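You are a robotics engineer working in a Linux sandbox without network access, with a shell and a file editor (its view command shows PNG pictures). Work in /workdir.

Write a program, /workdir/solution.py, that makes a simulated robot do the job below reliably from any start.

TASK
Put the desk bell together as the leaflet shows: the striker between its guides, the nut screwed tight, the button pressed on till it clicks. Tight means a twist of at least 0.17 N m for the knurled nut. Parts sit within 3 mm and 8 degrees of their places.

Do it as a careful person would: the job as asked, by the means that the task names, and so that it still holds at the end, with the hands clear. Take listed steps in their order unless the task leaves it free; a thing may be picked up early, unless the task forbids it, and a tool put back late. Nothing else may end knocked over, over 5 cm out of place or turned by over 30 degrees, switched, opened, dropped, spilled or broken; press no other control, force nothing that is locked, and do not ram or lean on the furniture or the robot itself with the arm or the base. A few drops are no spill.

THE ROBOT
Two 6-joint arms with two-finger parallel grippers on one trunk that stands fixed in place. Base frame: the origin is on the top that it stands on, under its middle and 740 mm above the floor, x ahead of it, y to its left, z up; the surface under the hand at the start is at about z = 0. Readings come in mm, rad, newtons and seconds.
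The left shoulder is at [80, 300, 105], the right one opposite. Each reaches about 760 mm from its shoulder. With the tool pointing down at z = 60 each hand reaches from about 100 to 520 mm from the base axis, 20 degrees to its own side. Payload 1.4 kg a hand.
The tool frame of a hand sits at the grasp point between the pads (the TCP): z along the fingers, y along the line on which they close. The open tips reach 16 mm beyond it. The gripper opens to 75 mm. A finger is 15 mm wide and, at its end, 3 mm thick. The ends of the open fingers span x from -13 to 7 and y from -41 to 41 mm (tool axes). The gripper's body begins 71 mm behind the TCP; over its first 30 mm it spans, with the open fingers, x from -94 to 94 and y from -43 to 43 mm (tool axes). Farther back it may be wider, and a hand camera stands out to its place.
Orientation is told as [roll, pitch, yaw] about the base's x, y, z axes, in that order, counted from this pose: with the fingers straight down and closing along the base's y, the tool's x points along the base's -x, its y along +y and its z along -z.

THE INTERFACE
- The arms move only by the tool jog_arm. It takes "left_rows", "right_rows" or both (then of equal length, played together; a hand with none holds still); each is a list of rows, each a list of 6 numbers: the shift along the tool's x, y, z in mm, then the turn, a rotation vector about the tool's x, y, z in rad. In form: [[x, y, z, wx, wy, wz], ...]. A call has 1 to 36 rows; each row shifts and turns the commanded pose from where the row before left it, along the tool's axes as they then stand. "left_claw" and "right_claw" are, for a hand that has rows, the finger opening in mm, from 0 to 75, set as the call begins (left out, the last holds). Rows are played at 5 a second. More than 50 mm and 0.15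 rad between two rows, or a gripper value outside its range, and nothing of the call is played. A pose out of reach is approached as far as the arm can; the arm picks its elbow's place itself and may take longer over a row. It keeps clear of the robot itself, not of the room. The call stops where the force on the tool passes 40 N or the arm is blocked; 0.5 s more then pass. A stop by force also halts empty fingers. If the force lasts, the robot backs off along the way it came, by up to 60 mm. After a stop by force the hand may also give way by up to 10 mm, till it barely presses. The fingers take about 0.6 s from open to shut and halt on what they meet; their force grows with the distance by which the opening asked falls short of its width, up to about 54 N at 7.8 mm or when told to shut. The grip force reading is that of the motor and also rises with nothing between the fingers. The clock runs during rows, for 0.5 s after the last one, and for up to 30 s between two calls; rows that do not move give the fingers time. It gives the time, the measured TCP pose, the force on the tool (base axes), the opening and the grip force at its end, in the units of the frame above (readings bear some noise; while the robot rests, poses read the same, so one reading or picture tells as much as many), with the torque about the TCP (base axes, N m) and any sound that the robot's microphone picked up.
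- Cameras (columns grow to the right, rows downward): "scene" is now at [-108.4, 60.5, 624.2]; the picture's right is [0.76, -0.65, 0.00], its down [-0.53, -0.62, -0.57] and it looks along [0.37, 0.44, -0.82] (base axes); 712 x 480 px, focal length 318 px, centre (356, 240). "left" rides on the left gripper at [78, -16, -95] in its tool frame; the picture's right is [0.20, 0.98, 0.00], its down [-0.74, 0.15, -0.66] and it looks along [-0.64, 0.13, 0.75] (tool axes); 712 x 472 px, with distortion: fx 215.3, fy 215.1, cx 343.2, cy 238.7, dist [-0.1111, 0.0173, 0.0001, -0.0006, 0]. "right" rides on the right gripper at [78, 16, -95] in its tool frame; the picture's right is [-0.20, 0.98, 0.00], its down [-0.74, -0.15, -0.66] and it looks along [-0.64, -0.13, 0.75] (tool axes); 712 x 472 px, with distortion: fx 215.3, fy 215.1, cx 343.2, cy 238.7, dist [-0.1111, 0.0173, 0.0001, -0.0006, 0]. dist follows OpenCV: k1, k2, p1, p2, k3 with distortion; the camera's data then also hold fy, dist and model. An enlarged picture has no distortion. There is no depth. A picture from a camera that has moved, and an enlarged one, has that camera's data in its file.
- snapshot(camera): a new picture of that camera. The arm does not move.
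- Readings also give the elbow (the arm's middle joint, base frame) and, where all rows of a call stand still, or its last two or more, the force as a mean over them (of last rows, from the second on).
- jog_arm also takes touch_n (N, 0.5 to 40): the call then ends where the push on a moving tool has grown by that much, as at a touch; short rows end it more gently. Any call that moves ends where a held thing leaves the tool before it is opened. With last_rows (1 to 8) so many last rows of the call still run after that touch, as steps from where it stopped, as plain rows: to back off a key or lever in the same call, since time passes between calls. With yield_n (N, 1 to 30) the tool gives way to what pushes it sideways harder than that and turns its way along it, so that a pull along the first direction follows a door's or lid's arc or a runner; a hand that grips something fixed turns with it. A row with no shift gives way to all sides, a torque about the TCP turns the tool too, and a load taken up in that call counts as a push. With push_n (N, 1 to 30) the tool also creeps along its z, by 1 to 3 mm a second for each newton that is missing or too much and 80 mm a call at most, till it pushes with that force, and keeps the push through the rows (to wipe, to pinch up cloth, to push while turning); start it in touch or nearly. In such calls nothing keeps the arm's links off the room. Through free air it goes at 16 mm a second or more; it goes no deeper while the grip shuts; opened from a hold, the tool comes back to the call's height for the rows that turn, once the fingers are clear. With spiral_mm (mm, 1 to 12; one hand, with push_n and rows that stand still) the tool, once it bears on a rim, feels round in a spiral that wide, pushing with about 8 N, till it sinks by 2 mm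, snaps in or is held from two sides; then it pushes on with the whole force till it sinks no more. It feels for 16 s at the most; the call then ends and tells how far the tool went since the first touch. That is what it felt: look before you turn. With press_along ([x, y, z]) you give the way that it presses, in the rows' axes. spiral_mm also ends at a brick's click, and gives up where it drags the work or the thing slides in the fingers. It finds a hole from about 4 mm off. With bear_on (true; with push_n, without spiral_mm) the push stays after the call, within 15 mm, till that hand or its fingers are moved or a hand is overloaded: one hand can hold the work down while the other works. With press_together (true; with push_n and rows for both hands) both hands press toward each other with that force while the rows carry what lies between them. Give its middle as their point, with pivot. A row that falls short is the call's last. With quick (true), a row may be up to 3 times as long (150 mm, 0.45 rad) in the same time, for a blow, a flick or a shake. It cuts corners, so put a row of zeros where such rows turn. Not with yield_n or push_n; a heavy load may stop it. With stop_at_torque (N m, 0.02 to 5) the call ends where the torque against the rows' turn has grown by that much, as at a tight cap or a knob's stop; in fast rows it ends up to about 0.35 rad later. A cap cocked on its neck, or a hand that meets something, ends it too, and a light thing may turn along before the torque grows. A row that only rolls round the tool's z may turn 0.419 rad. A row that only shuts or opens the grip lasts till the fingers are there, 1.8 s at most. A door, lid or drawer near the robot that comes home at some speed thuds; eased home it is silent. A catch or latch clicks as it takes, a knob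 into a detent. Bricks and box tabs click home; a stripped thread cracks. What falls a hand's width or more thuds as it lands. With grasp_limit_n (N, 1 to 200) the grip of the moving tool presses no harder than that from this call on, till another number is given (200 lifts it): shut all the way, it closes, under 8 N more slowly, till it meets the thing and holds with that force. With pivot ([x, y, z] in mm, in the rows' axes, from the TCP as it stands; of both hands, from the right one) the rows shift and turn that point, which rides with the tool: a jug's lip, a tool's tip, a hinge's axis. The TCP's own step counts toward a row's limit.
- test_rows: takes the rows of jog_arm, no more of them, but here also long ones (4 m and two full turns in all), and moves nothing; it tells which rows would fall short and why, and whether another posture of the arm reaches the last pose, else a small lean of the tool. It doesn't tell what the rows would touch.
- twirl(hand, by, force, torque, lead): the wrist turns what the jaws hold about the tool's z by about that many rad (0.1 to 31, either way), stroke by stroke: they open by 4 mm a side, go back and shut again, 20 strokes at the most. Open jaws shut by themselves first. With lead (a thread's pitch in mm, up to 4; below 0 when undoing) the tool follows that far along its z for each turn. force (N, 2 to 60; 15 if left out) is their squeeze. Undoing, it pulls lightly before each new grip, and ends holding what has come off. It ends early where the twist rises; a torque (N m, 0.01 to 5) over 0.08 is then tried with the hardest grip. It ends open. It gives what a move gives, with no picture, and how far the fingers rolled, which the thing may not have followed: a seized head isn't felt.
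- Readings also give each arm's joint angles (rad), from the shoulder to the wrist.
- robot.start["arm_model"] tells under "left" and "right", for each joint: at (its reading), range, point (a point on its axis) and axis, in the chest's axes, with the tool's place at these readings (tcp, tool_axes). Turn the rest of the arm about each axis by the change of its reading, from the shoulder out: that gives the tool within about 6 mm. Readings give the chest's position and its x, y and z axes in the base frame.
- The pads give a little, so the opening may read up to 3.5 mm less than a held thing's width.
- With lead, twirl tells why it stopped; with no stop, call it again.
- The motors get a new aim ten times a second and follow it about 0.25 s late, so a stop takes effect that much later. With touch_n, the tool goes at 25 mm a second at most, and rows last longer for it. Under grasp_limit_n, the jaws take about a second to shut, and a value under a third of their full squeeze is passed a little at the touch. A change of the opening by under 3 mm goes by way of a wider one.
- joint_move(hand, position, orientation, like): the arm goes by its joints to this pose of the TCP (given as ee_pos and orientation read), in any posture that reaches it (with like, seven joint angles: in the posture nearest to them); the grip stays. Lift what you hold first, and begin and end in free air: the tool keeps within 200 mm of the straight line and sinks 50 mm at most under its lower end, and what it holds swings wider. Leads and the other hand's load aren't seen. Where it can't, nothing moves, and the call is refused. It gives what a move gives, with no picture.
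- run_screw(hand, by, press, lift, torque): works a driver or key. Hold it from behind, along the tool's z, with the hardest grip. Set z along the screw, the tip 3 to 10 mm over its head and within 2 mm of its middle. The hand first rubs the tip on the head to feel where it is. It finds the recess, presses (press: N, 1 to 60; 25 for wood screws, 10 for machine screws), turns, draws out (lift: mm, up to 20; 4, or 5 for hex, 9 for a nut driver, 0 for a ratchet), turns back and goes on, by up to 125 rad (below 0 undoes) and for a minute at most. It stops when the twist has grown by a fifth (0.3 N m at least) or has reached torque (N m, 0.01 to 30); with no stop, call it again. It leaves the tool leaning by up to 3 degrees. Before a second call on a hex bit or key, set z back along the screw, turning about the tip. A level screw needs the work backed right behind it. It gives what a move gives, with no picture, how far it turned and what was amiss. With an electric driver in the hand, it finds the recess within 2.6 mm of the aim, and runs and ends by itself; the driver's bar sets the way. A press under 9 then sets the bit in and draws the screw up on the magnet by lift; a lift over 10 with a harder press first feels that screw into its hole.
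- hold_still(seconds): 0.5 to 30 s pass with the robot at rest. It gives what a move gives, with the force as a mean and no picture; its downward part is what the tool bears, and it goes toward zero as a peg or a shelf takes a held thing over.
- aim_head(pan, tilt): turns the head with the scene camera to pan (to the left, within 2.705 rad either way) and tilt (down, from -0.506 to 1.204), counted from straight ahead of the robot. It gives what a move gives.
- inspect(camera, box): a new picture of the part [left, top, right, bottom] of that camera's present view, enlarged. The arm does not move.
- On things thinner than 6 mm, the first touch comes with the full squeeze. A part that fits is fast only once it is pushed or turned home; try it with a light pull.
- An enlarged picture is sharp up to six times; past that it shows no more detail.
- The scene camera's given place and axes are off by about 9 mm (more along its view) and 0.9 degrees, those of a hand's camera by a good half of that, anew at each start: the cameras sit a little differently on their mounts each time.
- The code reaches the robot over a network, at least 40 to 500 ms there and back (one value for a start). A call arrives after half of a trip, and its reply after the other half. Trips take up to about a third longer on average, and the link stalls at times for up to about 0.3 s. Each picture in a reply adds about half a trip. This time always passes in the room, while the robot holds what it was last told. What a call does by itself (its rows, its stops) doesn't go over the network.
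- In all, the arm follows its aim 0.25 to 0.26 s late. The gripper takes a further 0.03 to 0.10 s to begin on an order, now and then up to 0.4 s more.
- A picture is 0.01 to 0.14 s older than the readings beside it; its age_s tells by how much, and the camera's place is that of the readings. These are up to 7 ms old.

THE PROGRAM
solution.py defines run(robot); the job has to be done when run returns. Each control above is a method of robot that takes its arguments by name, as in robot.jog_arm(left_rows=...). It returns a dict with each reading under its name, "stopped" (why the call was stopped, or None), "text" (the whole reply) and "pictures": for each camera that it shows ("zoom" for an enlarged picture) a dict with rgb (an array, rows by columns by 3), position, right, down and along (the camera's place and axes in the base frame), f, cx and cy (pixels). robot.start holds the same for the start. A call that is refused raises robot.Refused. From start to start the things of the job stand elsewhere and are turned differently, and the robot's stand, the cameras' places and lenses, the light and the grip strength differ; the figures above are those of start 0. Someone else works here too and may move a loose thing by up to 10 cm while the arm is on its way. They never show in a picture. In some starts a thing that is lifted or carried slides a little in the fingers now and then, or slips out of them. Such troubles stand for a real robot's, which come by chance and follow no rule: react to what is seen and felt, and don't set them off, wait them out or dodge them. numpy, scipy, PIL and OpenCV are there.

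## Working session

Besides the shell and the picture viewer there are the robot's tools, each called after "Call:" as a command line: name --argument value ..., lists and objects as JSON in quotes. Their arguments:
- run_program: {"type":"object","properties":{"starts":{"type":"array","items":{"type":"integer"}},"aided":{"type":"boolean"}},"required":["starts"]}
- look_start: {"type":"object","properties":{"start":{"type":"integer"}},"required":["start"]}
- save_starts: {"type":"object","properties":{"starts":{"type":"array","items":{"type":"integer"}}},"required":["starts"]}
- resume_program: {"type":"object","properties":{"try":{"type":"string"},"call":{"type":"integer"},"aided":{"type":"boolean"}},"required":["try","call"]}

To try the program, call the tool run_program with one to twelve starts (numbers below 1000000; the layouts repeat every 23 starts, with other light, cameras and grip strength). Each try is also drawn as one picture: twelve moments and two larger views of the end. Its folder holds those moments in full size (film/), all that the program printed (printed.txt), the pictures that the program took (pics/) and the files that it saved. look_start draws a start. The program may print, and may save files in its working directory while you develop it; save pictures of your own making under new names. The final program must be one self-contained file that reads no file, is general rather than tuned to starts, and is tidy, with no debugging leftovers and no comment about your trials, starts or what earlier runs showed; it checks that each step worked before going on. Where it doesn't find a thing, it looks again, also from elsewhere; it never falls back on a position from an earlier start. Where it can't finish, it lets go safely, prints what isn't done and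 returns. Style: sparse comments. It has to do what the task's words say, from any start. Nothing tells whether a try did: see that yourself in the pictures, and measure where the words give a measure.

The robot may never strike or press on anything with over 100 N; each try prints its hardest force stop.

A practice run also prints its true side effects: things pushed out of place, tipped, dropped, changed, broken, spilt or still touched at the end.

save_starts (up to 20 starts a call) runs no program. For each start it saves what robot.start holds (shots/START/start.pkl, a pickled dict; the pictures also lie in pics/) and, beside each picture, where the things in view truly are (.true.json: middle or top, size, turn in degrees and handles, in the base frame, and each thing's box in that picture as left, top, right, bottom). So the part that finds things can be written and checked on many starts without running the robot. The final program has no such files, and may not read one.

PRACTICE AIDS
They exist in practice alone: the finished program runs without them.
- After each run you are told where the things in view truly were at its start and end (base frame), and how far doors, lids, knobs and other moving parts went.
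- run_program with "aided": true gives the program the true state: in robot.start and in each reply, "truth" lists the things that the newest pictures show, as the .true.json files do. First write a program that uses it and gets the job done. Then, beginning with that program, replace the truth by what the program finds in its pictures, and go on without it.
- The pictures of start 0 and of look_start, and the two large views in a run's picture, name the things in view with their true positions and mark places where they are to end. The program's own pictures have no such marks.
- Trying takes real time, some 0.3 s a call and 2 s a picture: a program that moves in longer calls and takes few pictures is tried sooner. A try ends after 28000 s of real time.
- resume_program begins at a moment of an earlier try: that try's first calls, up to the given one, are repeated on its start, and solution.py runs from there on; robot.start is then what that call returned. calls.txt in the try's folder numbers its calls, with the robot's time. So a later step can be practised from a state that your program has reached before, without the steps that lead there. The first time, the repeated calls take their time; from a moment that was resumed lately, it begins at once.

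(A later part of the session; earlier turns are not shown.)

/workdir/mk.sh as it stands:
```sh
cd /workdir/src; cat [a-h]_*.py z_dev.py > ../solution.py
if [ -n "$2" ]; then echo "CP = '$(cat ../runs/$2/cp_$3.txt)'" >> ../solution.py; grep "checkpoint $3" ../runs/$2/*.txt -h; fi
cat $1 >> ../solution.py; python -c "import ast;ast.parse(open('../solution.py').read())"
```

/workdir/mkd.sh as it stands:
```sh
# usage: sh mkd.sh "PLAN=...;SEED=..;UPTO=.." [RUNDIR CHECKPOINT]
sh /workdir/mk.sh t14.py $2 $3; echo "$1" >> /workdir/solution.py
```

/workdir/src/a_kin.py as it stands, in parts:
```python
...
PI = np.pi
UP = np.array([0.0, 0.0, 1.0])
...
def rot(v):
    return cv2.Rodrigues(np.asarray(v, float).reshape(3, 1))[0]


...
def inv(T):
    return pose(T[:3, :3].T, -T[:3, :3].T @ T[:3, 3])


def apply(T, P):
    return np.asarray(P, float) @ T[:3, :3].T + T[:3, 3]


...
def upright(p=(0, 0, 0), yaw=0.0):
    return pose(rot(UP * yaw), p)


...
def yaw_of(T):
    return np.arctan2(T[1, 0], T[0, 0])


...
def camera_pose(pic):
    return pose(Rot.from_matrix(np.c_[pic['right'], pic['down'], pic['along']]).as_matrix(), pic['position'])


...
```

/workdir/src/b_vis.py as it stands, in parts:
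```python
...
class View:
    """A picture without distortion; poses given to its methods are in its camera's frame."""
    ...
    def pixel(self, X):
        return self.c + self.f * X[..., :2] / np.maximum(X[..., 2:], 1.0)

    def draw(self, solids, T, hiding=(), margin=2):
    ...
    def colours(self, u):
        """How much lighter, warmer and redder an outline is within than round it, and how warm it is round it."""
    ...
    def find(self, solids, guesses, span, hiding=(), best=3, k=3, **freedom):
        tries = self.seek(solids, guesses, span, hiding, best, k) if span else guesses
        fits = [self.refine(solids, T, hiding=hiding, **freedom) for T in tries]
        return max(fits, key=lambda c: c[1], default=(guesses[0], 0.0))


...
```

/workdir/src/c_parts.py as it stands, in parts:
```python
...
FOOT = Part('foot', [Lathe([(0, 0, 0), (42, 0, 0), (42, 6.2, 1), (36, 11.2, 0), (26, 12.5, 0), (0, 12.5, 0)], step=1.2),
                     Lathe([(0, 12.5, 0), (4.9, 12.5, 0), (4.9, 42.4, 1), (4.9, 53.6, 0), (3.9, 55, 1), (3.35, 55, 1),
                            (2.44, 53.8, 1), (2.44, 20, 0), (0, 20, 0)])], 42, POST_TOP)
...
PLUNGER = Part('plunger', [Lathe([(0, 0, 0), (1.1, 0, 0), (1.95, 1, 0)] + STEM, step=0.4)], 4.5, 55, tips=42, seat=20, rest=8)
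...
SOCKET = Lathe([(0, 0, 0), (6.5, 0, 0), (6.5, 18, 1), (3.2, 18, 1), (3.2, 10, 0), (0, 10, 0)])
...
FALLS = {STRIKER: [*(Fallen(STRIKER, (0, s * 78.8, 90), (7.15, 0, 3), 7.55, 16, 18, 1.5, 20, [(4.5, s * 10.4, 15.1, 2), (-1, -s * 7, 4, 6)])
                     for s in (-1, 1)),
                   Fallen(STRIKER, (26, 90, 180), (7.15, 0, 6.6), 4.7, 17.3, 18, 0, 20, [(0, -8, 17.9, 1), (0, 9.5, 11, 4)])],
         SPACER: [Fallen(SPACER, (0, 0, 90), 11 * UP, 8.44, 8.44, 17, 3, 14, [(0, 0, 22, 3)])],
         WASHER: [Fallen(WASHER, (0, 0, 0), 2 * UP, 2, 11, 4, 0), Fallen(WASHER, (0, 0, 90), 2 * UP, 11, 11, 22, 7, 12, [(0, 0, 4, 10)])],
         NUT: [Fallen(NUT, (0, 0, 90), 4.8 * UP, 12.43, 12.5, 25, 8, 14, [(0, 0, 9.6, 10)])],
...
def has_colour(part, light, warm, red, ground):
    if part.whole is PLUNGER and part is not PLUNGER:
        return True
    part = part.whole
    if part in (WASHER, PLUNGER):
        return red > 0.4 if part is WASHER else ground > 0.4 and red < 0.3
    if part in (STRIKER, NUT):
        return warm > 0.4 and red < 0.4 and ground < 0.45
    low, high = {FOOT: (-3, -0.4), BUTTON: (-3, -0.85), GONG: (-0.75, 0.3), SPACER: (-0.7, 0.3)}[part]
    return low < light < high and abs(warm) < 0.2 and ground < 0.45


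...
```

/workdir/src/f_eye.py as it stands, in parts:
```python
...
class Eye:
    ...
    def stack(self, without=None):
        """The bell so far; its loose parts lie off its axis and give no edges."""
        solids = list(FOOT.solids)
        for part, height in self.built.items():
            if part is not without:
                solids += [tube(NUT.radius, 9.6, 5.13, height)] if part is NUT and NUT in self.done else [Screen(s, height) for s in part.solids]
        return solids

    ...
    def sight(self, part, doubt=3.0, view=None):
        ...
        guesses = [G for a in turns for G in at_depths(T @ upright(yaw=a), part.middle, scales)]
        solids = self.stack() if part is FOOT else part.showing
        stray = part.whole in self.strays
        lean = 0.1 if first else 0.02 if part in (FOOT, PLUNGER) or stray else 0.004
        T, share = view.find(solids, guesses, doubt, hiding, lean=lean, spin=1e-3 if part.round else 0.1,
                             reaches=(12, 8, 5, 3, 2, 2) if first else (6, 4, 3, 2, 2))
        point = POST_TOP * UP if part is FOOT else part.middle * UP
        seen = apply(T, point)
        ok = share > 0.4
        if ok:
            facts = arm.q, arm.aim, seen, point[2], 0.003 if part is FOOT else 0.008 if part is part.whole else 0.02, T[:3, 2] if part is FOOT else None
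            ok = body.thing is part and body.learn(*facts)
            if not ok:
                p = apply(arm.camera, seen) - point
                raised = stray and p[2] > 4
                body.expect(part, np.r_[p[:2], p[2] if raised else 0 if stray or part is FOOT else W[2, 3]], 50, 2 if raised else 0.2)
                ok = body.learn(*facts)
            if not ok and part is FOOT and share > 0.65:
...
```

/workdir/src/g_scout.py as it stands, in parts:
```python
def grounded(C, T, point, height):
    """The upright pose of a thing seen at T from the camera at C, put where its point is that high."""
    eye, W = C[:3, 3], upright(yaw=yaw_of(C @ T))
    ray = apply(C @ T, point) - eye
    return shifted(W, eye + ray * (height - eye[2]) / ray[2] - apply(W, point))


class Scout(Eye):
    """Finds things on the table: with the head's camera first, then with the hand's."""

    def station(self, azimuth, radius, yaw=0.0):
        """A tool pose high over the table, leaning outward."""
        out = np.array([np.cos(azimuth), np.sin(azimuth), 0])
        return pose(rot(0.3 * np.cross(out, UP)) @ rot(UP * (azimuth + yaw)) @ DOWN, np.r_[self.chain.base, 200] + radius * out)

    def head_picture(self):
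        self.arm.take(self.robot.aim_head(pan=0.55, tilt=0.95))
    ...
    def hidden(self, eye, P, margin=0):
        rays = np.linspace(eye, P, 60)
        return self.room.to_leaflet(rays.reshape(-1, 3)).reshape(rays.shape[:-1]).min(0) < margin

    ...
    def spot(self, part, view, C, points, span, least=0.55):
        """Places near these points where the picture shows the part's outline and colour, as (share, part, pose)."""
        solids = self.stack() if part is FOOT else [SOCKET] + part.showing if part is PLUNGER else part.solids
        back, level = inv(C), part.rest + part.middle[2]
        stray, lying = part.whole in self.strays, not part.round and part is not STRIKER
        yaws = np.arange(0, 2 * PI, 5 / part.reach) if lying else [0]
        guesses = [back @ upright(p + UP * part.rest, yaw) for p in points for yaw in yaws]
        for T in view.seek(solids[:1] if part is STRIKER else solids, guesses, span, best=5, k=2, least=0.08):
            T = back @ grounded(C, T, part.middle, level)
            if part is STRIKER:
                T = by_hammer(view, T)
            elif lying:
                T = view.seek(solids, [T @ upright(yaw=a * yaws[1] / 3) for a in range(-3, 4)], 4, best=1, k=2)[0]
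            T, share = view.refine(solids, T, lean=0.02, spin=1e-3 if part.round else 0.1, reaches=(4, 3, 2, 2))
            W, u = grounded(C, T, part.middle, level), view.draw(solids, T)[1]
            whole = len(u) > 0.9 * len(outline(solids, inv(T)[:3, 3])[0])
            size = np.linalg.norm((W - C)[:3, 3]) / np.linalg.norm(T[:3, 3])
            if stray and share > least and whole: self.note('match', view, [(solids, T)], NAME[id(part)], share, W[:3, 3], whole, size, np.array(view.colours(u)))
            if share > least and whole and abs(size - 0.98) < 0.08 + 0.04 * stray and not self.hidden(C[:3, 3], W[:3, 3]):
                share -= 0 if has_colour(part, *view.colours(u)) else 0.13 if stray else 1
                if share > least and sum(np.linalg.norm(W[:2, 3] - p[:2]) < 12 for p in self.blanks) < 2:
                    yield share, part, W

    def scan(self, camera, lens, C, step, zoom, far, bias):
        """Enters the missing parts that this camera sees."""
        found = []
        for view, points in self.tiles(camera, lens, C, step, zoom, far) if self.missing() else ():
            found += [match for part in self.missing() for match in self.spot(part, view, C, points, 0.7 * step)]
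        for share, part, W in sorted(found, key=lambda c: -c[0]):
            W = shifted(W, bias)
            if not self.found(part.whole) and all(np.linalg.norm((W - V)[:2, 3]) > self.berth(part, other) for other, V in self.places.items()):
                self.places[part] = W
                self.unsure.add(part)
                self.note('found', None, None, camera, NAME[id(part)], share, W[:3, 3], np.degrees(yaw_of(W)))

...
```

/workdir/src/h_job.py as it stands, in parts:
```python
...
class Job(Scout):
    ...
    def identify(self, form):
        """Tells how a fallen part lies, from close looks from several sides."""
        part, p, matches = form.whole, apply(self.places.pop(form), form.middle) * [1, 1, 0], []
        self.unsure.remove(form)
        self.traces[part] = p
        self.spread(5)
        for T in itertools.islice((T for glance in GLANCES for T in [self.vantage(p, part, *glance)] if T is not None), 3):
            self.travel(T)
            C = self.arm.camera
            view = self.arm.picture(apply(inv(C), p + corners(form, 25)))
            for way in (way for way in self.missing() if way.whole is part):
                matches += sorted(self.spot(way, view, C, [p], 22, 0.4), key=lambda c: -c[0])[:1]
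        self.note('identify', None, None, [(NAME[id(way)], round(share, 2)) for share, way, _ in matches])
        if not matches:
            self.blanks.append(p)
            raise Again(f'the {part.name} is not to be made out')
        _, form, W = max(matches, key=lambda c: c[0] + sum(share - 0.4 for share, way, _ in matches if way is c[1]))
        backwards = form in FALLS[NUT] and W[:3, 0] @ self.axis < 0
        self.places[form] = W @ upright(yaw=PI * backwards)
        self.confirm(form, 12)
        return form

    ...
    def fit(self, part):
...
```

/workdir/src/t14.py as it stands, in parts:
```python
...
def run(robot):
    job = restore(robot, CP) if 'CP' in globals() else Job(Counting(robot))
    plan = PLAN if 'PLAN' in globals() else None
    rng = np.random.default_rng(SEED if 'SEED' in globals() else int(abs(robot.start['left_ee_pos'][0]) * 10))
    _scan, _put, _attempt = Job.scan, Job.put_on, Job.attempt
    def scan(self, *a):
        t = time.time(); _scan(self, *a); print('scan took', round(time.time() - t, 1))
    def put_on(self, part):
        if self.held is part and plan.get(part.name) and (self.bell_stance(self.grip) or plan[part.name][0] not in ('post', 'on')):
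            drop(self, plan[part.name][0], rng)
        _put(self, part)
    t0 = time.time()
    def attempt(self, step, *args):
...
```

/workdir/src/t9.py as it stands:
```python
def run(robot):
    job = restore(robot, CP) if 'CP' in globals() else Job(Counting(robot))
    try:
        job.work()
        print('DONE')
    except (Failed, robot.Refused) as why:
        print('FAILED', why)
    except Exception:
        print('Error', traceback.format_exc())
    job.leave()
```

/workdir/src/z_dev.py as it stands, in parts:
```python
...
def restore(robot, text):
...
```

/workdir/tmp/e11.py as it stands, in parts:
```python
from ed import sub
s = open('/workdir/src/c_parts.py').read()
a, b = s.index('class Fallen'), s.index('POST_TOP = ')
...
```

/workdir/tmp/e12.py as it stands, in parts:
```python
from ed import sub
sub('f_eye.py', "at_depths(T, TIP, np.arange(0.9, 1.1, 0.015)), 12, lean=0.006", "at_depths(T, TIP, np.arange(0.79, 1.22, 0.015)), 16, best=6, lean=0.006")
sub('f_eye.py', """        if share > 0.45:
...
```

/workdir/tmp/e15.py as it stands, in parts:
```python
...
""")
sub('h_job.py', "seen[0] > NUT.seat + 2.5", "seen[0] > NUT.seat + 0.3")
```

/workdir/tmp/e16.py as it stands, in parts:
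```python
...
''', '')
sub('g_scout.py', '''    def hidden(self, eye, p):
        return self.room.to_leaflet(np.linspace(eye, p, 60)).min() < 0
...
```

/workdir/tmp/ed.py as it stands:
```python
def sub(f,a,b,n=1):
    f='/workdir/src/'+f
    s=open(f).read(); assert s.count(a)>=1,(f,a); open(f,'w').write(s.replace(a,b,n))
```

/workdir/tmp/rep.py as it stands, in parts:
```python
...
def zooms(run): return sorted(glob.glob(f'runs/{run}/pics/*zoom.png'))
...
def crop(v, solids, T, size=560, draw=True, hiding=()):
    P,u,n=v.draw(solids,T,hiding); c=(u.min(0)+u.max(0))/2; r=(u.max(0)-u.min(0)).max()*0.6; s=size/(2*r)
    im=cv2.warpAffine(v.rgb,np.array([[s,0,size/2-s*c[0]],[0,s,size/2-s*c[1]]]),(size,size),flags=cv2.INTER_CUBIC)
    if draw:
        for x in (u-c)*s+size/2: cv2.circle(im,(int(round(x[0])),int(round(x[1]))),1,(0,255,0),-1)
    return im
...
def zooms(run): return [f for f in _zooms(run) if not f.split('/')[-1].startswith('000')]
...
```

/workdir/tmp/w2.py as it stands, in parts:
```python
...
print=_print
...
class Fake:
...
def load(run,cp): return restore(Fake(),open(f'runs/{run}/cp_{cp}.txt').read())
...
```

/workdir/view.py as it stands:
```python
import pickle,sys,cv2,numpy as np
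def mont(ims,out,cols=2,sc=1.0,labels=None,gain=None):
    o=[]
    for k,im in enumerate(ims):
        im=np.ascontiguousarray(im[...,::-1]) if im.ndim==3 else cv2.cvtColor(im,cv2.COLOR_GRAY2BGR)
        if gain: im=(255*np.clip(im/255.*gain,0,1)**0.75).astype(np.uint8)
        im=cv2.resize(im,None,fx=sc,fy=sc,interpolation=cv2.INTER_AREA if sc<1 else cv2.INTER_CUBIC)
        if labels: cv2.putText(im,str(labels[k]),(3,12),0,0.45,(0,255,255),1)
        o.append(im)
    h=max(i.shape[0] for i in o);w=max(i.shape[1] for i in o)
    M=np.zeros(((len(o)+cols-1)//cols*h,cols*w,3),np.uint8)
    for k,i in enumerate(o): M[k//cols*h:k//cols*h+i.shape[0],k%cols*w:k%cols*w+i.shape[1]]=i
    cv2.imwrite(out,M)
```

```bash
cd /workdir && cat > tmp/e17.py <<'EOF'
from ed import sub
sub('g_scout.py', '''class Scout(Eye):
''', '''def thin_mark(image, covered, allowed):
    """Score, middle and direction of the best 55 px mark on plain ground; it points to the mark's wider end."""
    def mean(image, length, width, x, y):
        return np.roll(cv2.blur(image, (length, width)), (-y, -x), (0, 1))

    n, best = len(image) // 2, (0, None, None)
    ground = cv2.medianBlur(np.uint8(np.clip(image[..., 0] * 14, 0, 255)), 19) / np.float32(14)
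    marks = np.maximum(abs(image[..., 0] - ground) - 0.1, 0)
    maps = np.float32(np.dstack([np.maximum(marks / (marks + 0.3), covered), np.log(ground + 0.5), image[..., 2] / (ground + 2), allowed]))
    for a in np.arange(45) * PI / 45:
        marks, light, warm, where = cv2.split(cv2.warpAffine(maps, cv2.getRotationMatrix2D((n, n), np.degrees(a), 1), ground.shape))
        wide = cv2.dilate(marks, np.ones((5, 1)))
        S = np.minimum(mean(wide, 25, 1, -14, 0), mean(wide, 25, 1, 14, 0))
        S -= 0.7 * np.maximum(mean(wide, 15, 1, -41, 0), mean(wide, 15, 1, 41, 0))
        left, right = (np.array([mean(m, 55, 5, 0, s * y) for m, y in ((marks, 12), (light, 9), (warm, 9))]) for s in (-1, 1))
        S -= left[0] + right[0] + abs(left - right)[1:].sum(0) + 2 * np.maximum(1.85 - np.minimum(left[1], right[1]), 0)
        y, x = np.unravel_index((S * where).argmax(), S.shape)
        if (S * where)[y, x] > best[0]:
            flip = mean(marks, 9, 11, 17, 0)[y, x] < mean(marks, 9, 11, -17, 0)[y, x]
            best = S[y, x], rot(a * UP) @ [x - n, y - n, 0], a + PI * flip
    return best


class Scout(Eye):
''')
sub('g_scout.py', '''    def scan(self, camera''', '''    def spot_rod(self, part, view, C, points, span, least=0.55):
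        """The same for the lying plunger, whose outline is lost in its shine."""
        middle = (np.min(points, 0) + np.max(points, 0)) / 2
        n = int(np.linalg.norm(points - middle, axis=1).max() + span) + 55
        x, y = np.meshgrid(*[np.arange(-n, n + 1)] * 2)
        P = np.dstack([x, y, 0 * x + 3]) + middle
        u, allowed = np.float32(view.pixel(apply(inv(C), P))), np.zeros(x.shape, np.uint8)
        covered = cv2.resize(np.uint8(self.hidden(C[:3, 3], P[::8, ::8], 8)), x.shape) | ((u < 0) | (u > view.size - 1)).any(2)
        for p in points:
            cv2.circle(allowed, np.int32(p - middle + n)[:2].tolist(), int(span) + 10, 1, -1)
        image = cv2.remap(view.img, u, None, cv2.INTER_LINEAR, borderMode=cv2.BORDER_REPLICATE)
        score, p, yaw = thin_mark(image, covered, allowed & ~covered)
        if score > least - 0.1:
            W = upright(middle + p, yaw) @ upright([17, 0, 0])
            self.note('rod', view, [(part.solids, inv(C) @ W)], score, W[:3, 3], np.degrees(yaw))
            if sum(np.linalg.norm(W[:2, 3] - p[:2]) < 12 for p in self.blanks) < 2:
                yield score + 0.1, part, W

    def scan(self, camera''')
EOF
./py tmp/e17.py
cat > tmp/p4.py <<'EOF'
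import w2
from w2 import *
import json,glob
from PIL import Image
from view import mont
from multiprocessing import Pool
from rep import zooms, crop
form=FALLS[PLUNGER][0]
def load_view(f):
    m=json.load(open(f[:-4]+'.json')); m['rgb']=np.array(Image.open(f).convert('RGB')); return View(m)
JOBS={'061_start410':load('061_start410','beforeplunger')}
import os
cp=sorted(glob.glob('runs/059_start303/cp_*.txt'),key=os.path.getmtime)[-1]; JOBS['059_start303']=restore(Fake(),open(cp).read())
def one(a):
    run,i=a; f=zooms(run)[i]; m=json.load(open(f[:-4]+'.json')); C=camera_pose(m); v=load_view(f); job=JOBS[run]
    g=np.array([(x,y,0.) for x in range(-100,750,20) for y in range(-150,850,20)]); X=apply(inv(C),g); u=v.pixel(X)
    d=np.linalg.norm(X,axis=1); far=1200 if C[2,3]>500 else 450
    ok=(X[:,2]>0.5*d)&(u>v.size*0.05).all(1)&(u<v.size*0.95).all(1)&(d<far)
    pts=g[ok]
    if not len(pts): return []
    out=[]
    for s,_,W in job.spot_rod(form,v,C,pts,14,0.2):
        T=inv(C)@W; u=v.draw(form.solids,T)[1]
        if len(u)>100: out.append((s,0,run,i,W[:3,3],T,v.colours(u),v.f/T[2,3],np.degrees(yaw_of(W))))
    return out
if __name__=='__main__':
    jobs=[('061_start410',i) for i in list(range(136,264))+list(range(297,308))]
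    L=pickle.load(open('runs/059_start303/fits.pkl','rb')); n=[e['n'] for e in L if e['id']>=48 and e['n'] is not None]
    jobs+=[('059_start303',i) for i in range(min(n)-6,max(n)+5)]
    with Pool(2) as p: R=[r for rs in p.map(one,jobs,chunksize=4) for r in rs]
    R.sort(key=lambda c:-c[0])
    for r in R[:32]: print('%.3f'%r[0],r[2][:3],r[3],r[4][:2].round(),round(r[8]),np.array(r[6]),'%.1f px/mm'%r[7])
    def cr(r):
        v=load_view(zooms(r[2])[r[3]]); im=crop(v,form.solids,r[5],200,draw=False); P,u,n=v.draw(form.solids,r[5]); c=(u.min(0)+u.max(0))/2; s=200/(1.2*(u.max(0)-u.min(0)).max())
        p=(v.pixel(apply(r[5],form.middle))-c)*s+100; cv2.circle(im,(int(p[0]),int(p[1])),3,(0,255,0),-1); return im
    mont([cr(r) for r in R[:32]],'tmp/ov.png',8,1,['%.2f %d'%(r[0],r[3]) for r in R[:32]])
EOF
time ./py tmp/p4.py
```

```text
0.882 061 213 [163. 790.] -92 [-0.05 -0.01  0.    0.23] 1.3 px/mm
0.877 061 216 [165. 797.] -92 [-0.03 -0.01  0.    0.24] 1.1 px/mm
0.815 061 180 [490. 410.] -12 [-0.3  -0.05 -0.05  0.18] 2.2 px/mm
0.803 061 200 [486. 415.] -4 [-0.24 -0.04 -0.02  0.17] 2.3 px/mm
0.800 061 217 [169. 814.] -92 [ 0.01 -0.02  0.    0.22] 1.1 px/mm
0.764 061 199 [457. 418.] 168 [-0.31 -0.02 -0.02  0.15] 1.6 px/mm
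0.761 061 182 [490. 411.] -8 [-0.26 -0.07 -0.05  0.19] 1.6 px/mm
0.759 061 179 [457. 417.] 168 [-0.3  -0.03 -0.    0.15] 1.7 px/mm
0.742 061 214 [459. 413.] 172 [-0.31 -0.07 -0.06  0.24] 1.2 px/mm
0.739 061 164 [442. 412.] 168 [-0.28 -0.04 -0.02  0.17] 1.0 px/mm
0.737 061 202 [491. 411.] -8 [-0.26 -0.06 -0.05  0.18] 1.6 px/mm
0.727 061 218 [459. 412.] 172 [-0.32 -0.06 -0.04  0.23] 1.1 px/mm
0.720 059 74 [227. 522.] -44 [-0.22 -0.09 -0.05  0.25] 2.9 px/mm
0.708 061 173 [457. 392.] -8 [-0.19 -0.12 -0.11  0.25] 1.6 px/mm
0.695 061 156 [259. 131.] 112 [-0.74  0.08  0.04  0.15] 1.1 px/mm
0.694 061 153 [259. 131.] 112 [-0.81  0.05  0.02  0.15] 1.1 px/mm
0.667 059 78 [226. 525.] -40 [-0.23 -0.15 -0.08  0.29] 1.3 px/mm
0.662 061 166 [412. 196.] 180 [ 1.19 -0.05 -0.03  0.2 ] 2.8 px/mm
0.661 061 142 [472. 400.] -12 [-0.27 -0.08 -0.08  0.22] 0.9 px/mm
0.660 061 152 [259. 131.] 112 [-0.89  0.02 -0.    0.16] 0.9 px/mm
0.656 061 148 [468. 381.] -8 [-0.12 -0.44 -0.11  0.56] 0.8 px/mm
0.656 061 157 [532. 277.] 40 [-0.1  -0.01 -0.01  0.15] 2.5 px/mm
0.653 061 169 [500. 419.] -128 [-0.1  -0.02 -0.04  0.56] 0.8 px/mm
0.651 061 172 [459. 393.] -8 [-0.22 -0.1  -0.09  0.24] 1.1 px/mm
0.646 061 155 [259. 131.] 112 [-0.93  0.    0.    0.15] 1.2 px/mm
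0.646 061 168 [498. 418.] -128 [-0.1  -0.02 -0.04  0.56] 0.7 px/mm
0.634 061 154 [536. 280.] 40 [-0.1  -0.01 -0.    0.15] 2.4 px/mm
0.633 061 149 [371. 474.] -132 [ 1.23 -0.08 -0.04  0.22] 0.7 px/mm
0.633 059 56 [224. 523.] -44 [-0.25 -0.09 -0.05  0.27] 3.0 px/mm
0.633 059 81 [227. 524.] -40 [-0.21 -0.15 -0.07  0.3 ] 1.4 px/mm
0.627 059 68 [493. 441.] -112 [-0.64  0.47  0.17  0.19] 1.2 px/mm
0.627 061 147 [432. 143.] 60 [-0.15  0.   -0.    0.14] 2.2 px/mm
real	0m57.702s
user	1m51.107s
sys	0m1.594s
```

View /workdir/tmp/ov.png

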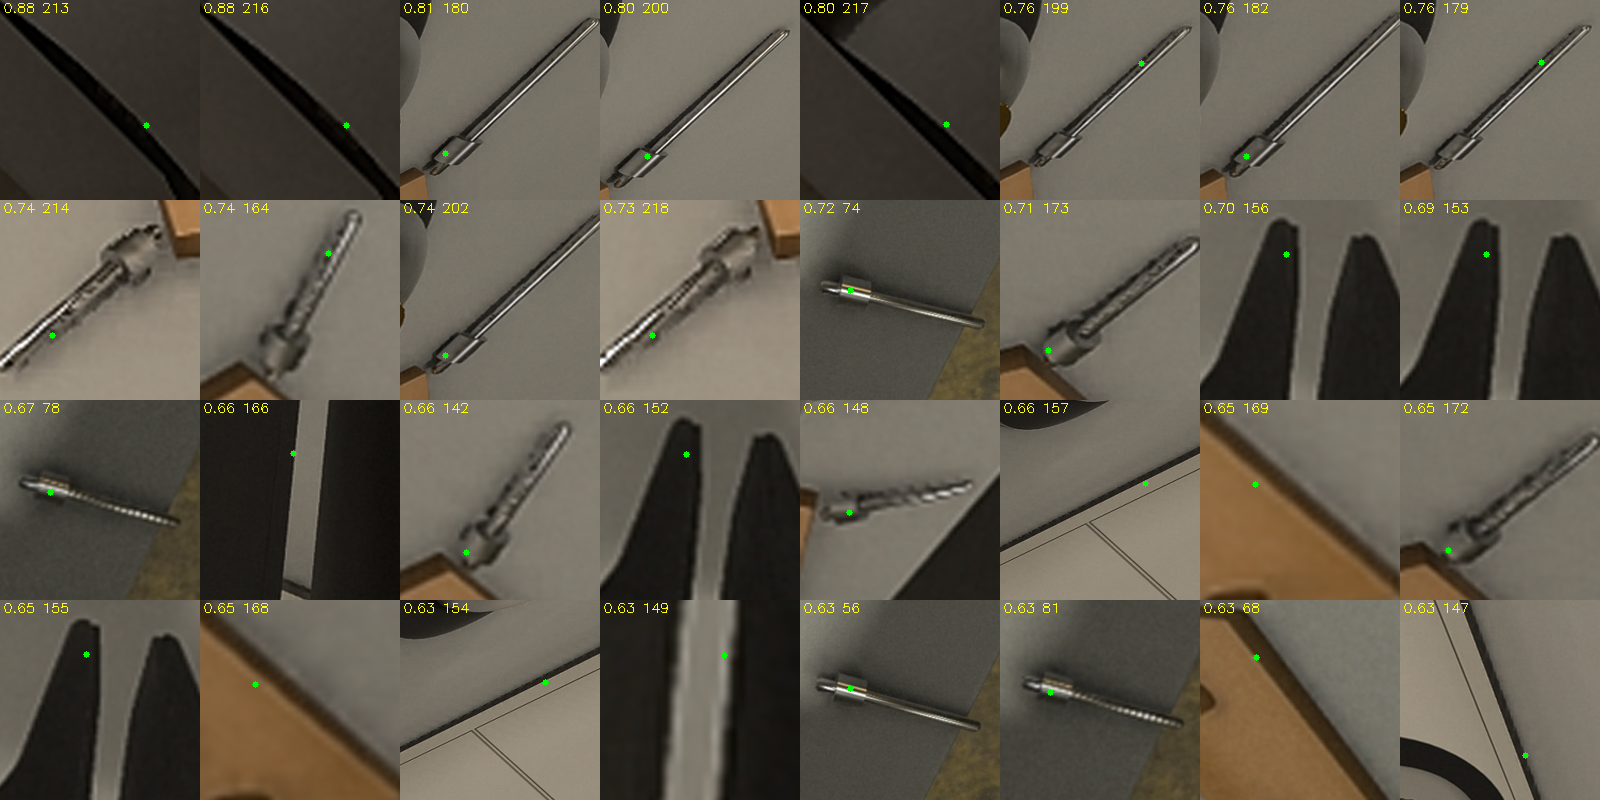

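```bash
cd /workdir && cat > tmp/e18.py <<'EOF'
from ed import sub
sub('g_scout.py', '''    """Score, middle and direction of the best 55 px mark on plain ground; it points to the mark's wider end."""''',
 '''    """Score, middle and direction of the best thin mark, 55 px long, on plain ground."""''')
sub('g_scout.py', '''            flip = mean(marks, 9, 11, 17, 0)[y, x] < mean(marks, 9, 11, -17, 0)[y, x]
            best = S[y, x], rot(a * UP) @ [x - n, y - n, 0], a + PI * flip
''', '''            best = S[y, x], rot(a * UP) @ [x - n, y - n, 0], a
''')
sub('g_scout.py', '''        if score > least - 0.1:
            W = upright(middle + p, yaw) @ upright([17, 0, 0])
            self.note('rod', view, [(part.solids, inv(C) @ W)], score, W[:3, 3], np.degrees(yaw))
            if sum(np.linalg.norm(W[:2, 3] - p[:2]) < 12 for p in self.blanks) < 2:
                yield score + 0.1, part, W
''', '''        if score > least - 0.1:
            guesses = [inv(C) @ upright(middle + p, yaw + a) @ upright([17, 0, 0]) for a in (-0.03, 0.03, PI - 0.03, PI + 0.03)]
            fits = [view.find(part.solids, [G], 6, best=2, k=2, lean=0.02, spin=0.1, reaches=(4, 3, 2, 2)) for G in guesses]
            T, share = max(fits, key=lambda fit: fit[1])
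            W = grounded(C, T, part.middle, part.middle[2])
            self.note('rod', view, [(part.solids, T)], score, share, W[:3, 3], np.degrees(yaw_of(W)), np.array(view.colours(view.draw(part.solids, T)[1])))
            if share > 0.25 and has_colour(part, *view.colours(view.draw(part.solids, T)[1])) and not self.blank(W):
                yield 0.7 * score + 0.5 * share, part, W

    def blank(self, W):
        return sum(np.linalg.norm(W[:2, 3] - p[:2]) < 12 for p in self.blanks) > 1
''')
sub('g_scout.py', '''                if share > least and sum(np.linalg.norm(W[:2, 3] - p[:2]) < 12 for p in self.blanks) < 2:
''', '''                if share > least and not self.blank(W):
''')
sub('g_scout.py', '''        solids = self.stack() if part is FOOT else [SOCKET] + part.showing if part is PLUNGER else part.solids
        back, level''', '''        if part in FALLS[PLUNGER]:
            yield from self.spot_rod(part, view, C, points, span, least)
            return
        solids = self.stack() if part is FOOT else [SOCKET] + part.showing if part is PLUNGER else part.solids
        back, level''')
sub('g_scout.py', '''points, span, least=0.55):
        """The same for''', '''points, span, least=0.55):
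        """The same for''')
sub('c_parts.py', '''    if part.whole is PLUNGER and part is not PLUNGER:
        return True
''', '''    if part in FALLS[PLUNGER]:
        return -0.55 < light < 0.4 and abs(warm) < 0.3
''')
EOF
./py tmp/e18.py; time ./py tmp/p4.py
```

```text
0.861 061 216 [171. 839.] 79 [-0.28 -0.05 -0.02  0.22] 1.1 px/mm
0.840 061 199 [488. 412.] -13 [-0.35 -0.04 -0.03  0.17] 1.4 px/mm
0.835 061 179 [487. 411.] -13 [-0.33 -0.05 -0.03  0.17] 1.5 px/mm
0.827 061 182 [487. 411.] -14 [-0.32 -0.04 -0.05  0.17] 1.6 px/mm
0.826 061 180 [488. 411.] -14 [-0.33 -0.03 -0.04  0.17] 2.2 px/mm
0.809 061 217 [170. 836.] 80 [-0.1  -0.05 -0.01  0.23] 1.1 px/mm
0.806 061 214 [489. 409.] -10 [-0.36 -0.11 -0.12  0.29] 1.2 px/mm
0.799 061 218 [489. 412.] -12 [-0.24 -0.14 -0.12  0.31] 1.1 px/mm
0.789 061 202 [488. 412.] -13 [-0.32 -0.05 -0.04  0.18] 1.6 px/mm
0.771 061 164 [473. 406.] -12 [-0.3  -0.07 -0.07  0.2 ] 0.9 px/mm
0.770 061 200 [455. 419.] 171 [-0.3  -0.02 -0.01  0.15] 2.7 px/mm
0.729 061 173 [424. 401.] 173 [-0.29 -0.02 -0.01  0.15] 1.8 px/mm
0.726 061 168 [507. 432.] 45 [-0.15 -0.02 -0.01  0.52] 0.7 px/mm
0.725 061 160 [470. 405.] -16 [-0.23 -0.06 -0.04  0.19] 0.8 px/mm
0.717 061 169 [513. 437.] 45 [-0.09 -0.04 -0.06  0.58] 0.7 px/mm
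0.713 061 142 [469. 401.] -14 [-0.28 -0.08 -0.07  0.21] 0.9 px/mm
0.695 059 78 [228. 517.] -44 [-0.25 -0.16 -0.08  0.28] 1.4 px/mm
0.694 059 74 [226. 522.] -42 [-0.24 -0.08 -0.04  0.24] 2.9 px/mm
0.694 061 172 [461. 396.] -12 [-0.38 -0.05 -0.06  0.22] 1.1 px/mm
0.689 059 79 [223. 522.] -44 [-0.24 -0.16 -0.07  0.31] 1.3 px/mm
0.665 061 171 [386. 137.] 55 [-0.27 -0.01  0.    0.14] 1.3 px/mm
0.663 059 81 [225. 524.] -40 [-0.28 -0.18 -0.09  0.32] 1.4 px/mm
0.662 059 50 [527. 477.] 65 [-0.55  0.11  0.13  0.53] 0.7 px/mm
0.651 059 56 [224. 523.] -41 [-0.28 -0.1  -0.06  0.27] 3.0 px/mm
0.646 059 69 [223. 522.] -43 [-0.23 -0.18 -0.08  0.32] 1.2 px/mm
0.643 059 73 [223. 522.] -44 [-0.24 -0.17 -0.07  0.31] 1.4 px/mm
0.637 059 47 [206. 538.] 139 [-0.16 -0.11 -0.04  0.24] 1.1 px/mm
0.636 059 51 [515. 457.] -128 [-0.62  0.13  0.13  0.48] 0.7 px/mm
0.632 061 137 [406. 134.] 54 [-0.19 -0.01  0.    0.15] 0.9 px/mm
0.631 059 46 [206. 539.] 138 [-0.16 -0.11 -0.02  0.25] 1.1 px/mm
0.626 061 138 [463. 404.] -19 [-0.21 -0.07 -0.06  0.2 ] 0.8 px/mm
0.619 061 156 [269.  97.] -75 [-0.55  0.02  0.01  0.16] 1.0 px/mm
real	1m1.606s
user	1m59.456s
sys	0m1.750s
```

View /workdir/tmp/ov.png

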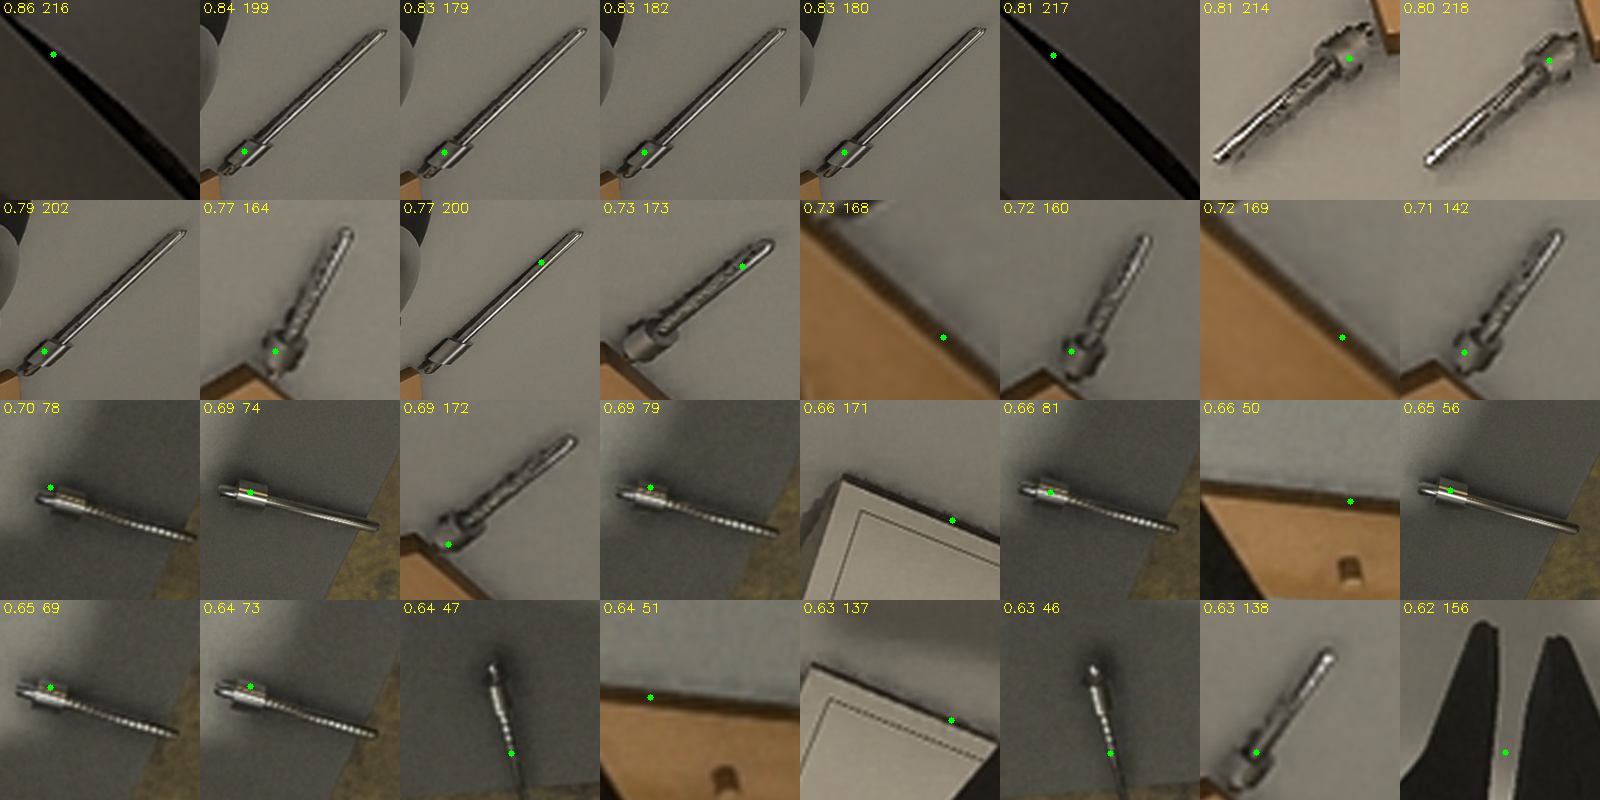

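```bash
cd /workdir && cat > tmp/e19.py <<'EOF'
from ed import sub
sub('g_scout.py', '''image[..., 2] / (ground + 2), allowed''', '''2 * image[..., 2] / (ground + 2), allowed''')
sub('h_job.py', '''        _, form, W = max(matches, key=lambda c: c[0] + sum(share - 0.4 for share, way, _ in matches if way is c[1]))
''', '''        _, form, W = max(matches, key=lambda c: c[0] + sum(share - 0.4 for share, way, V in matches
                                                           if way is c[1] and abs(V - c[2])[:2, 3].max() < 15))
''')
sub('f_eye.py', '''        ok = share > 0.4
''', '''        ok = share > (0.3 if part in FALLS[PLUNGER] else 0.4)
''')
EOF
./py tmp/e19.py; sh mk.sh t9.py 061_start410 beforeplunger; grep -n "lost\|grip plunger\|SOUND" runs/061_start410/log.txt | head
```

```text
checkpoint beforeplunger after call 445
225: 733.7 grip plunger 0.720 9.000 False [-0.3   0.86  0.96  0.61  1.5  -0.08]
233: 756.9 SOUND/STOP jog_arm thud, thud stopped in row 27 (left hand): the held thing left the tool; the commanded pose is now the measured one
236: 757.9 lost plunger 0.000 [282.48 252.49 211.67]
304:1095.8 grip plunger0 0 9.000 False [-1.    0.53  1.54  1.08  1.57 -0.18]
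322:1141.6 grip plunger0 0.500 9.000 False [-1.17  0.61  1.48  0.74  1.18 -0.86]
350:1183.4 grip plunger0 0.500 9.000 False [-1.    0.42  1.56  0.68  1.46 -0.2 ]
408:1412.2 grip plunger0 0.250 9.000 False [-0.93  0.87  1.    1.02  1.54 -0.12]
422:1440.0 grip plunger0 0.620 9.000 False [-0.95  0.53  1.63  0.38  1.48 -0.13]
```

Call:
resume_program --try "061_start410" --call 445

```text
start 410: the program ran to its end; ended at 912 s after 121 calls; force stops 0; side effects: none; picture: runs/062_start410/film.png
truly, at the start (base frame, mm): bell foot middle [388.0, 360.0, 28.0], turned 60.0 degrees; bell striker middle [292.0, 490.0, 8.0], turned -35.0 degrees; bell spacer middle [202.0, 369.0, 11.0], turned 25.0 degrees; bell gong middle [342.0, 260.0, 14.0], turned -44.0 degrees; bell plunger middle [625.0, 465.0, 36.0], turned -137.0 degrees; knurled nut middle [279.0, 387.0, 5.0], turned 124.0 degrees; bell button middle [123.0, 390.0, 6.0], turned -112.0 degrees
truly, at the end (base frame, mm): bell foot middle [469.0, 316.0, 28.0], turned 58.0 degrees; bell striker middle [473.0, 322.0, 20.0], turned 57.0 degrees; bell spacer middle [469.0, 315.0, 28.0], turned 104.0 degrees; bell gong middle [469.0, 315.0, 31.0], turned -127.0 degrees; bell plunger middle [469.0, 315.0, 48.0], turned -78.0 degrees; knurled nut middle [469.0, 316.0, 50.0], turned -167.0 degrees; bell button middle [469.0, 315.0, 75.0], turned 3.0 degrees; bell leaflet middle [618.0, 180.0, 133.0], turned -131.0 degrees; bell parts board middle [588.0, 432.0, 13.0], turned -137.0 degrees
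DONE
```

```bash
cd /workdir && sh mkd.sh "PLAN={'plunger':['air']};SEED=1;LIMIT=600" 061_start410 beforeplunger
```

```text
checkpoint beforeplunger after call 445
```

Call:
resume_program --try "061_start410" --call 445 --aided true

```text
start 410: the program ran to its end; ended at 960 s after 151 calls; force stops 0; side effects: none; picture: runs/063_start410/film.png
truly, at the start (base frame, mm): bell foot middle [388.0, 360.0, 28.0], turned 60.0 degrees; bell striker middle [292.0, 490.0, 8.0], turned -35.0 degrees; bell spacer middle [202.0, 369.0, 11.0], turned 25.0 degrees; bell gong middle [342.0, 260.0, 14.0], turned -44.0 degrees; bell plunger middle [625.0, 465.0, 36.0], turned -137.0 degrees; knurled nut middle [279.0, 387.0, 5.0], turned 124.0 degrees; bell button middle [123.0, 390.0, 6.0], turned -112.0 degrees
truly, at the end (base frame, mm): bell foot middle [469.0, 316.0, 28.0], turned 59.0 degrees; bell gong middle [469.0, 315.0, 31.0], turned -127.0 degrees; knurled nut middle [469.0, 316.0, 50.0], turned -167.0 degrees; bell button middle [470.0, 315.0, 75.0], turned 0.0 degrees; bell leaflet middle [618.0, 180.0, 133.0], turned -131.0 degrees; bell parts board middle [588.0, 432.0, 13.0], turned -137.0 degrees
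DONE
```

```bash
cd /workdir && cut -c1-220 runs/063_start410/log.txt | head -150
```

```text
checkpoint beforeplunger after call 445
 733.2 [1] plunger 0.797 True [638.17 469.45   8.04] 0.014 moved [4.98 6.22 0.04] sur 1.670 scale 1.005
 733.2 grip plunger 0.720 9.000 False [-0.3   0.86  0.96  0.61  1.5  -0.08]
 736.6 [2] plunger 0.747 True [637.67 469.37   8.07] -168.736 moved [-0.5  -0.08  0.03] sur 3.847 scale 1.005
 739.8 [3] plunger 0.765 True [637.48 468.69   8.09] -168.736 moved [-0.19 -0.68  0.02] sur 10.568 scale 1.005
 743.0 [4] plunger 0.807 True [637.4  468.29   8.08] -168.736 moved [-0.08 -0.39 -0.01] sur 5.559 scale 1.003
 743.0 miss [-2.34 -0.97 -5.37] -0.501
 745.0 [5] plunger 0.754 True [637.36 468.3    8.09] -168.736 moved [-0.05  0.    0.01] sur 3.078 scale 1.000
 745.0 miss [-1.83 -0.93  0.56] -0.564
 745.0 before [2.06 0.58 0.57]
 748.6 shut 7.800 30.000
 751.4 [6] held plunger 0.754 d [ 0.63  0.15 -1.2 ] [-0.31 -0.21 -0.  ] y -0.154 scale 1.002
DROP plunger air [306.18 409.5   81.23]
TRUTH bell plunger [295.0, 381.0, 4.0] [9.0, 9.0, 55.0] -141.0
 764.5 AGAIN dropped
 764.5 lost plunger 0.000 [323.33 369.6  114.48]
 771.9 [7] rod 0.485749 0.669 [295.54 391.43   0.  ] 142.539 [-0.05  0.06  0.03  0.19]
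 771.9 [8] rod 0.50468177 0.711 [295.4  391.56   0.  ] 142.578 [-0.06  0.05  0.02  0.2 ]
 771.9 found left plunger0 0.7088374 [295.4  391.56   0.  ] 142.578
scan took 9.5
 780.1 [9] rod 0.5762143 0.658 [295.53 391.37   0.  ] 143.542 [-0.13  0.07  0.02  0.19]
 785.8 [10] rod 0.35252923 0.580 [295.81 389.93   0.  ] 145.077 [-0.24  0.06  0.02  0.13]
 795.0 [11] rod 0.48339713 0.600 [320.85 373.27   0.  ] -36.142 [-0.12  0.02  0.02  0.19]
 795.0 identify [('plunger0', np.float32(0.73)), ('plunger0', np.float32(0.54)), ('plunger0', np.float32(0.64))]
 795.0 [12] plunger 0.527 True [294.77 393.05  -0.02] 142.326 moved [-0.76  1.68 -0.02] sur 6.005 scale 0.952
 797.8 grip plunger0 0.500 9.000 False [-0.54 -0.11  2.37  0.68  1.11 -1.16]
 801.6 [13] plunger 0.653 True [295.1  392.95  -0.01] 143.144 moved [ 0.34 -0.11  0.02] sur 0.599 scale 0.994
 804.8 [14] plunger 0.661 True [295.1  393.02  -0.01] 143.094 moved [-0.    0.08 -0.  ] sur 0.182 scale 1.000
 808.0 [15] plunger 0.753 True [295.13 393.05  -0.02] 143.211 moved [ 0.03  0.03 -0.01] sur 0.142 scale 0.997
 808.0 miss [ 1.26  0.88 -0.87] 1.457
 810.1 [16] plunger 0.689 True [295.17 393.04  -0.01] 142.975 moved [ 0.03 -0.01  0.01] sur 5.058 scale 1.001
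 810.1 miss [ 1.34  0.82 -1.13] 1.449
 812.2 [17] plunger 0.796 True [295.17 393.04  -0.01] 143.175 moved [ 0.01 -0.01  0.  ] sur 0.922 scale 0.999
 812.2 miss [ 1.38  0.82 -1.09] 1.474
 814.4 [18] plunger 0.739 True [295.16 393.05  -0.01] 143.196 moved [-0.01  0.01 -0.01] sur 5.324 scale 0.998
 814.4 before [-0.61 -1.58 -0.74]
 818.2 shut 7.800 23.100
 818.2 [19] held plunger 0.756 d [0.35 0.5  0.  ] [ 0.27 -0.29  0.4 ] y -0.201 scale 1.003
 821.8 [20] held plunger 0.774 d [0.35 0.05 0.19] [ 0.   -0.15  0.07] y -0.222 scale 1.003
 834.0 [21] held plunger 0.790 d [-0.01 -0.01  0.04] [ 0.12 -0.15 -0.  ] y -0.180 scale 1.000
 834.0 [22] foot 0.850 True [485.27 317.07   0.09] 60.849 moved [0.19 0.65 0.45] sur 4.663 scale 1.003
 837.7 [23] held plunger 0.819 d [-0.03  0.    0.06] [ 0.    0.03 -0.  ] y -0.181 scale 1.001
 837.7 [24] foot 0.794 True [485.45 318.2    0.15] 60.849 moved [0.18 1.13 0.06] sur 23.847 scale 1.007
 837.7 aside [0.52 1.34] gap 5.170 lean [-0.19 -0.21]
 847.2 centred [ 0.09 -0.25]
 847.2 [25] held plunger 0.820 d [-0.03  0.01  0.05] [-0.02  0.04 -0.  ] y -0.182 scale 1.000
 847.2 [26] foot 0.822 True [485.29 318.     0.15] 60.849 moved [-0.16 -0.2   0.01] sur 3.310 scale 1.000
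 847.2 aside [-0.27 -0.81] gap 1.413 lean [ 0.01 -1.35]
 851.6 centred [ 0.31 -0.16]
 851.6 [27] held plunger 0.803 d [0. 0. 0.] [ 0.09 -0.    0.  ] y -0.177 scale 1.000
 851.6 [28] foot 0.796 True [485.37 318.14   0.17] 60.849 moved [0.08 0.15 0.01] sur 2.319 scale 1.002
 851.6 aside [0.37 0.01] gap 4.432 lean [-0.23 -1.28]
 854.2 [29] held plunger 0.832 d [-0.04  0.    0.09] [ 0.04  0.03 -0.  ] y -0.177 scale 1.001
 854.2 [30] foot 0.764 True [485.44 318.17   0.17] 60.849 moved [0.07 0.03 0.01] sur 2.162 scale 1.002
 854.2 entered [-0.06  0.35 -6.18] [-0.3, -0.8, 2.2]
 857.3 [31] held plunger 0.771 d [-0.06  0.03  0.1 ] [0.03 0.12 0.  ] y -0.192 scale 1.001
 857.3 [32] foot 0.749 True [485.47 318.74   0.18] 60.849 moved [0.03 0.57 0.01] sur 2.799 scale 1.001
 857.3 seated [ 0.43 -0.28 25.52] 20.000 [0.5, -0.5, 2.2]
 862.4 [33] foot 0.778 True [485.51 318.59   0.19] 60.849 moved [ 0.04 -0.16  0.01] sur 2.634 scale 1.000
 862.4 [34] on bell plunger 0.833 [-0.    0.   20.18] [ 0.45  0.24 21.05] [ 0.01 -0.25  0.  ]
checkpoint beforebutton after call 535
 871.4 [35] button 0.902 True [138.04 389.54  -0.01] 0.001 moved [-0.46 -0.05 -0.01] sur 0.195 scale 0.997
 871.4 grip button -0.300 16 False [-0.4  -0.13  2.48  1.04  1.74 -0.57]
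 879.0 [36] button 0.789 True [137.93 390.26  -0.01] 168.751 moved [-0.11  0.71  0.  ] sur 1.728 scale 1.001
 882.1 [37] button 0.739 True [137.85 390.38  -0.01] 168.751 moved [-0.08  0.12  0.  ] sur 1.392 scale 1.002
 885.2 [38] button 0.709 True [137.91 390.59   0.  ] 168.751 moved [0.06 0.21 0.01] sur 3.471 scale 1.003
 885.2 miss [-0.69  0.07  0.13] -0.064
 885.2 before [0.72 0.08 0.14]
 888.5 shut 14.600 36.300
 888.5 [39] held button 0.712 d [-0.21  0.04  0.45] [-0.43 -0.27  0.  ] y 0.052 scale 1.003
 891.9 [40] held button 0.864 d [0.03 0.02 0.16] [-0.04 -0.06 -0.  ] y 0.057 scale 1.001
 900.1 [41] held button 0.844 d [ 0.3   0.01 -0.96] [ 0.03 -0.19 -0.  ] y 0.064 scale 0.994
 900.1 [42] foot 0.790 True [485.81 316.3    0.06] 60.849 moved [ 0.3  -2.29 -0.13] sur 1.866 scale 1.002
 904.0 [43] held button 0.795 d [-0.1  -0.06 -0.37] [ 0.05 -0.06 -0.  ] y 0.043 scale 0.997
 904.0 [44] foot 0.827 True [485.84 316.42   0.08] 60.849 moved [0.04 0.12 0.01] sur 0.841 scale 1.001
 904.0 aside [-0.99  0.24] gap 2.891 lean [-0.25  0.02]
 923.4 centred [ 0.43 -0.41]
 923.4 [45] held button 0.813 d [-0.11 -0.03 -0.34] [-0.03  0.04  0.  ] y 0.040 scale 0.997
 923.4 [46] foot 0.823 True [485.94 316.37   0.08] 60.849 moved [ 0.09 -0.05  0.  ] sur 0.901 scale 1.000
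 923.4 aside [ 0.75 -0.5 ] gap 2.155 lean [ 0.2  -0.56]
 932.8 centred [ 0.14 -0.3 ]
 932.8 [47] held button 0.824 d [-0.09 -0.04 -0.29] [-0.04 -0.02 -0.  ] y 0.045 scale 0.998
 932.8 [48] foot 0.797 True [485.89 316.08   0.08] 60.849 moved [-0.05 -0.3   0.  ] sur 8.593 scale 1.000
 932.8 aside [ 0.07 -0.99] gap 1.787 lean [ 0.1  -0.82]
 942.4 centred [-0.21  0.25]
 942.4 [49] held button 0.788 d [-0.03 -0.02 -0.15] [-0.12 -0.   -0.  ] y 0.033 scale 0.999
 942.4 [50] foot 0.823 True [485.86 316.03   0.08] 60.849 moved [-0.03 -0.04 -0.  ] sur 0.282 scale 1.000
 942.4 aside [-0.29  0.17] gap 2.515 lean [ 0.08 -0.37]
 944.9 SOUND/STOP jog_arm snap None
 944.9 [51] held button 0.895 d [-0.1  -0.04 -0.38] [-0.13 -0.01 -0.  ] y 0.059 scale 0.997
 944.9 [52] foot 0.822 True [485.93 316.12   0.08] 60.849 moved [0.07 0.08 0.01] sur 0.357 scale 1.001
 944.9 entered [-0.36 -0.1  -6.89] [-2.3, -0.5, 0.5]
 952.6 [53] foot 0.847 True [485.92 316.1    0.1 ] 60.849 moved [-0.01 -0.01  0.01] sur 0.512 scale 1.002
 952.6 [54] on bell button 0.892 [-0.05  0.02 66.85] [-0.18 -0.2  67.92] [ 0.72  0.21 -0.  ]
DONE
```

```bash
cd /workdir && cat > tmp/e20.py <<'EOF'
from ed import sub
sub('g_scout.py', '''        if score > least - 0.1:''', '''        if score > least - 0.2:''')
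sub('t14.py', '''    _scan, _put, _attempt''', '''    if 'SKIP' in globals(): job.done = [None] * SKIP
    if 'CHOICE' in globals():
        plan = globals()['PLAN'] = {k: [str(rng.choice(v))] for k, v in CHOICE.items()}
        print('PLAN', plan)
    _scan, _put, _attempt''')
EOF
./py tmp/e20.py; sh mkd.sh "CHOICE={'plunger':['air','post','board','flat'],'button':['air','post','head','flat']};SKIP=5;LIMIT=600"
```

```text
(no output)
```

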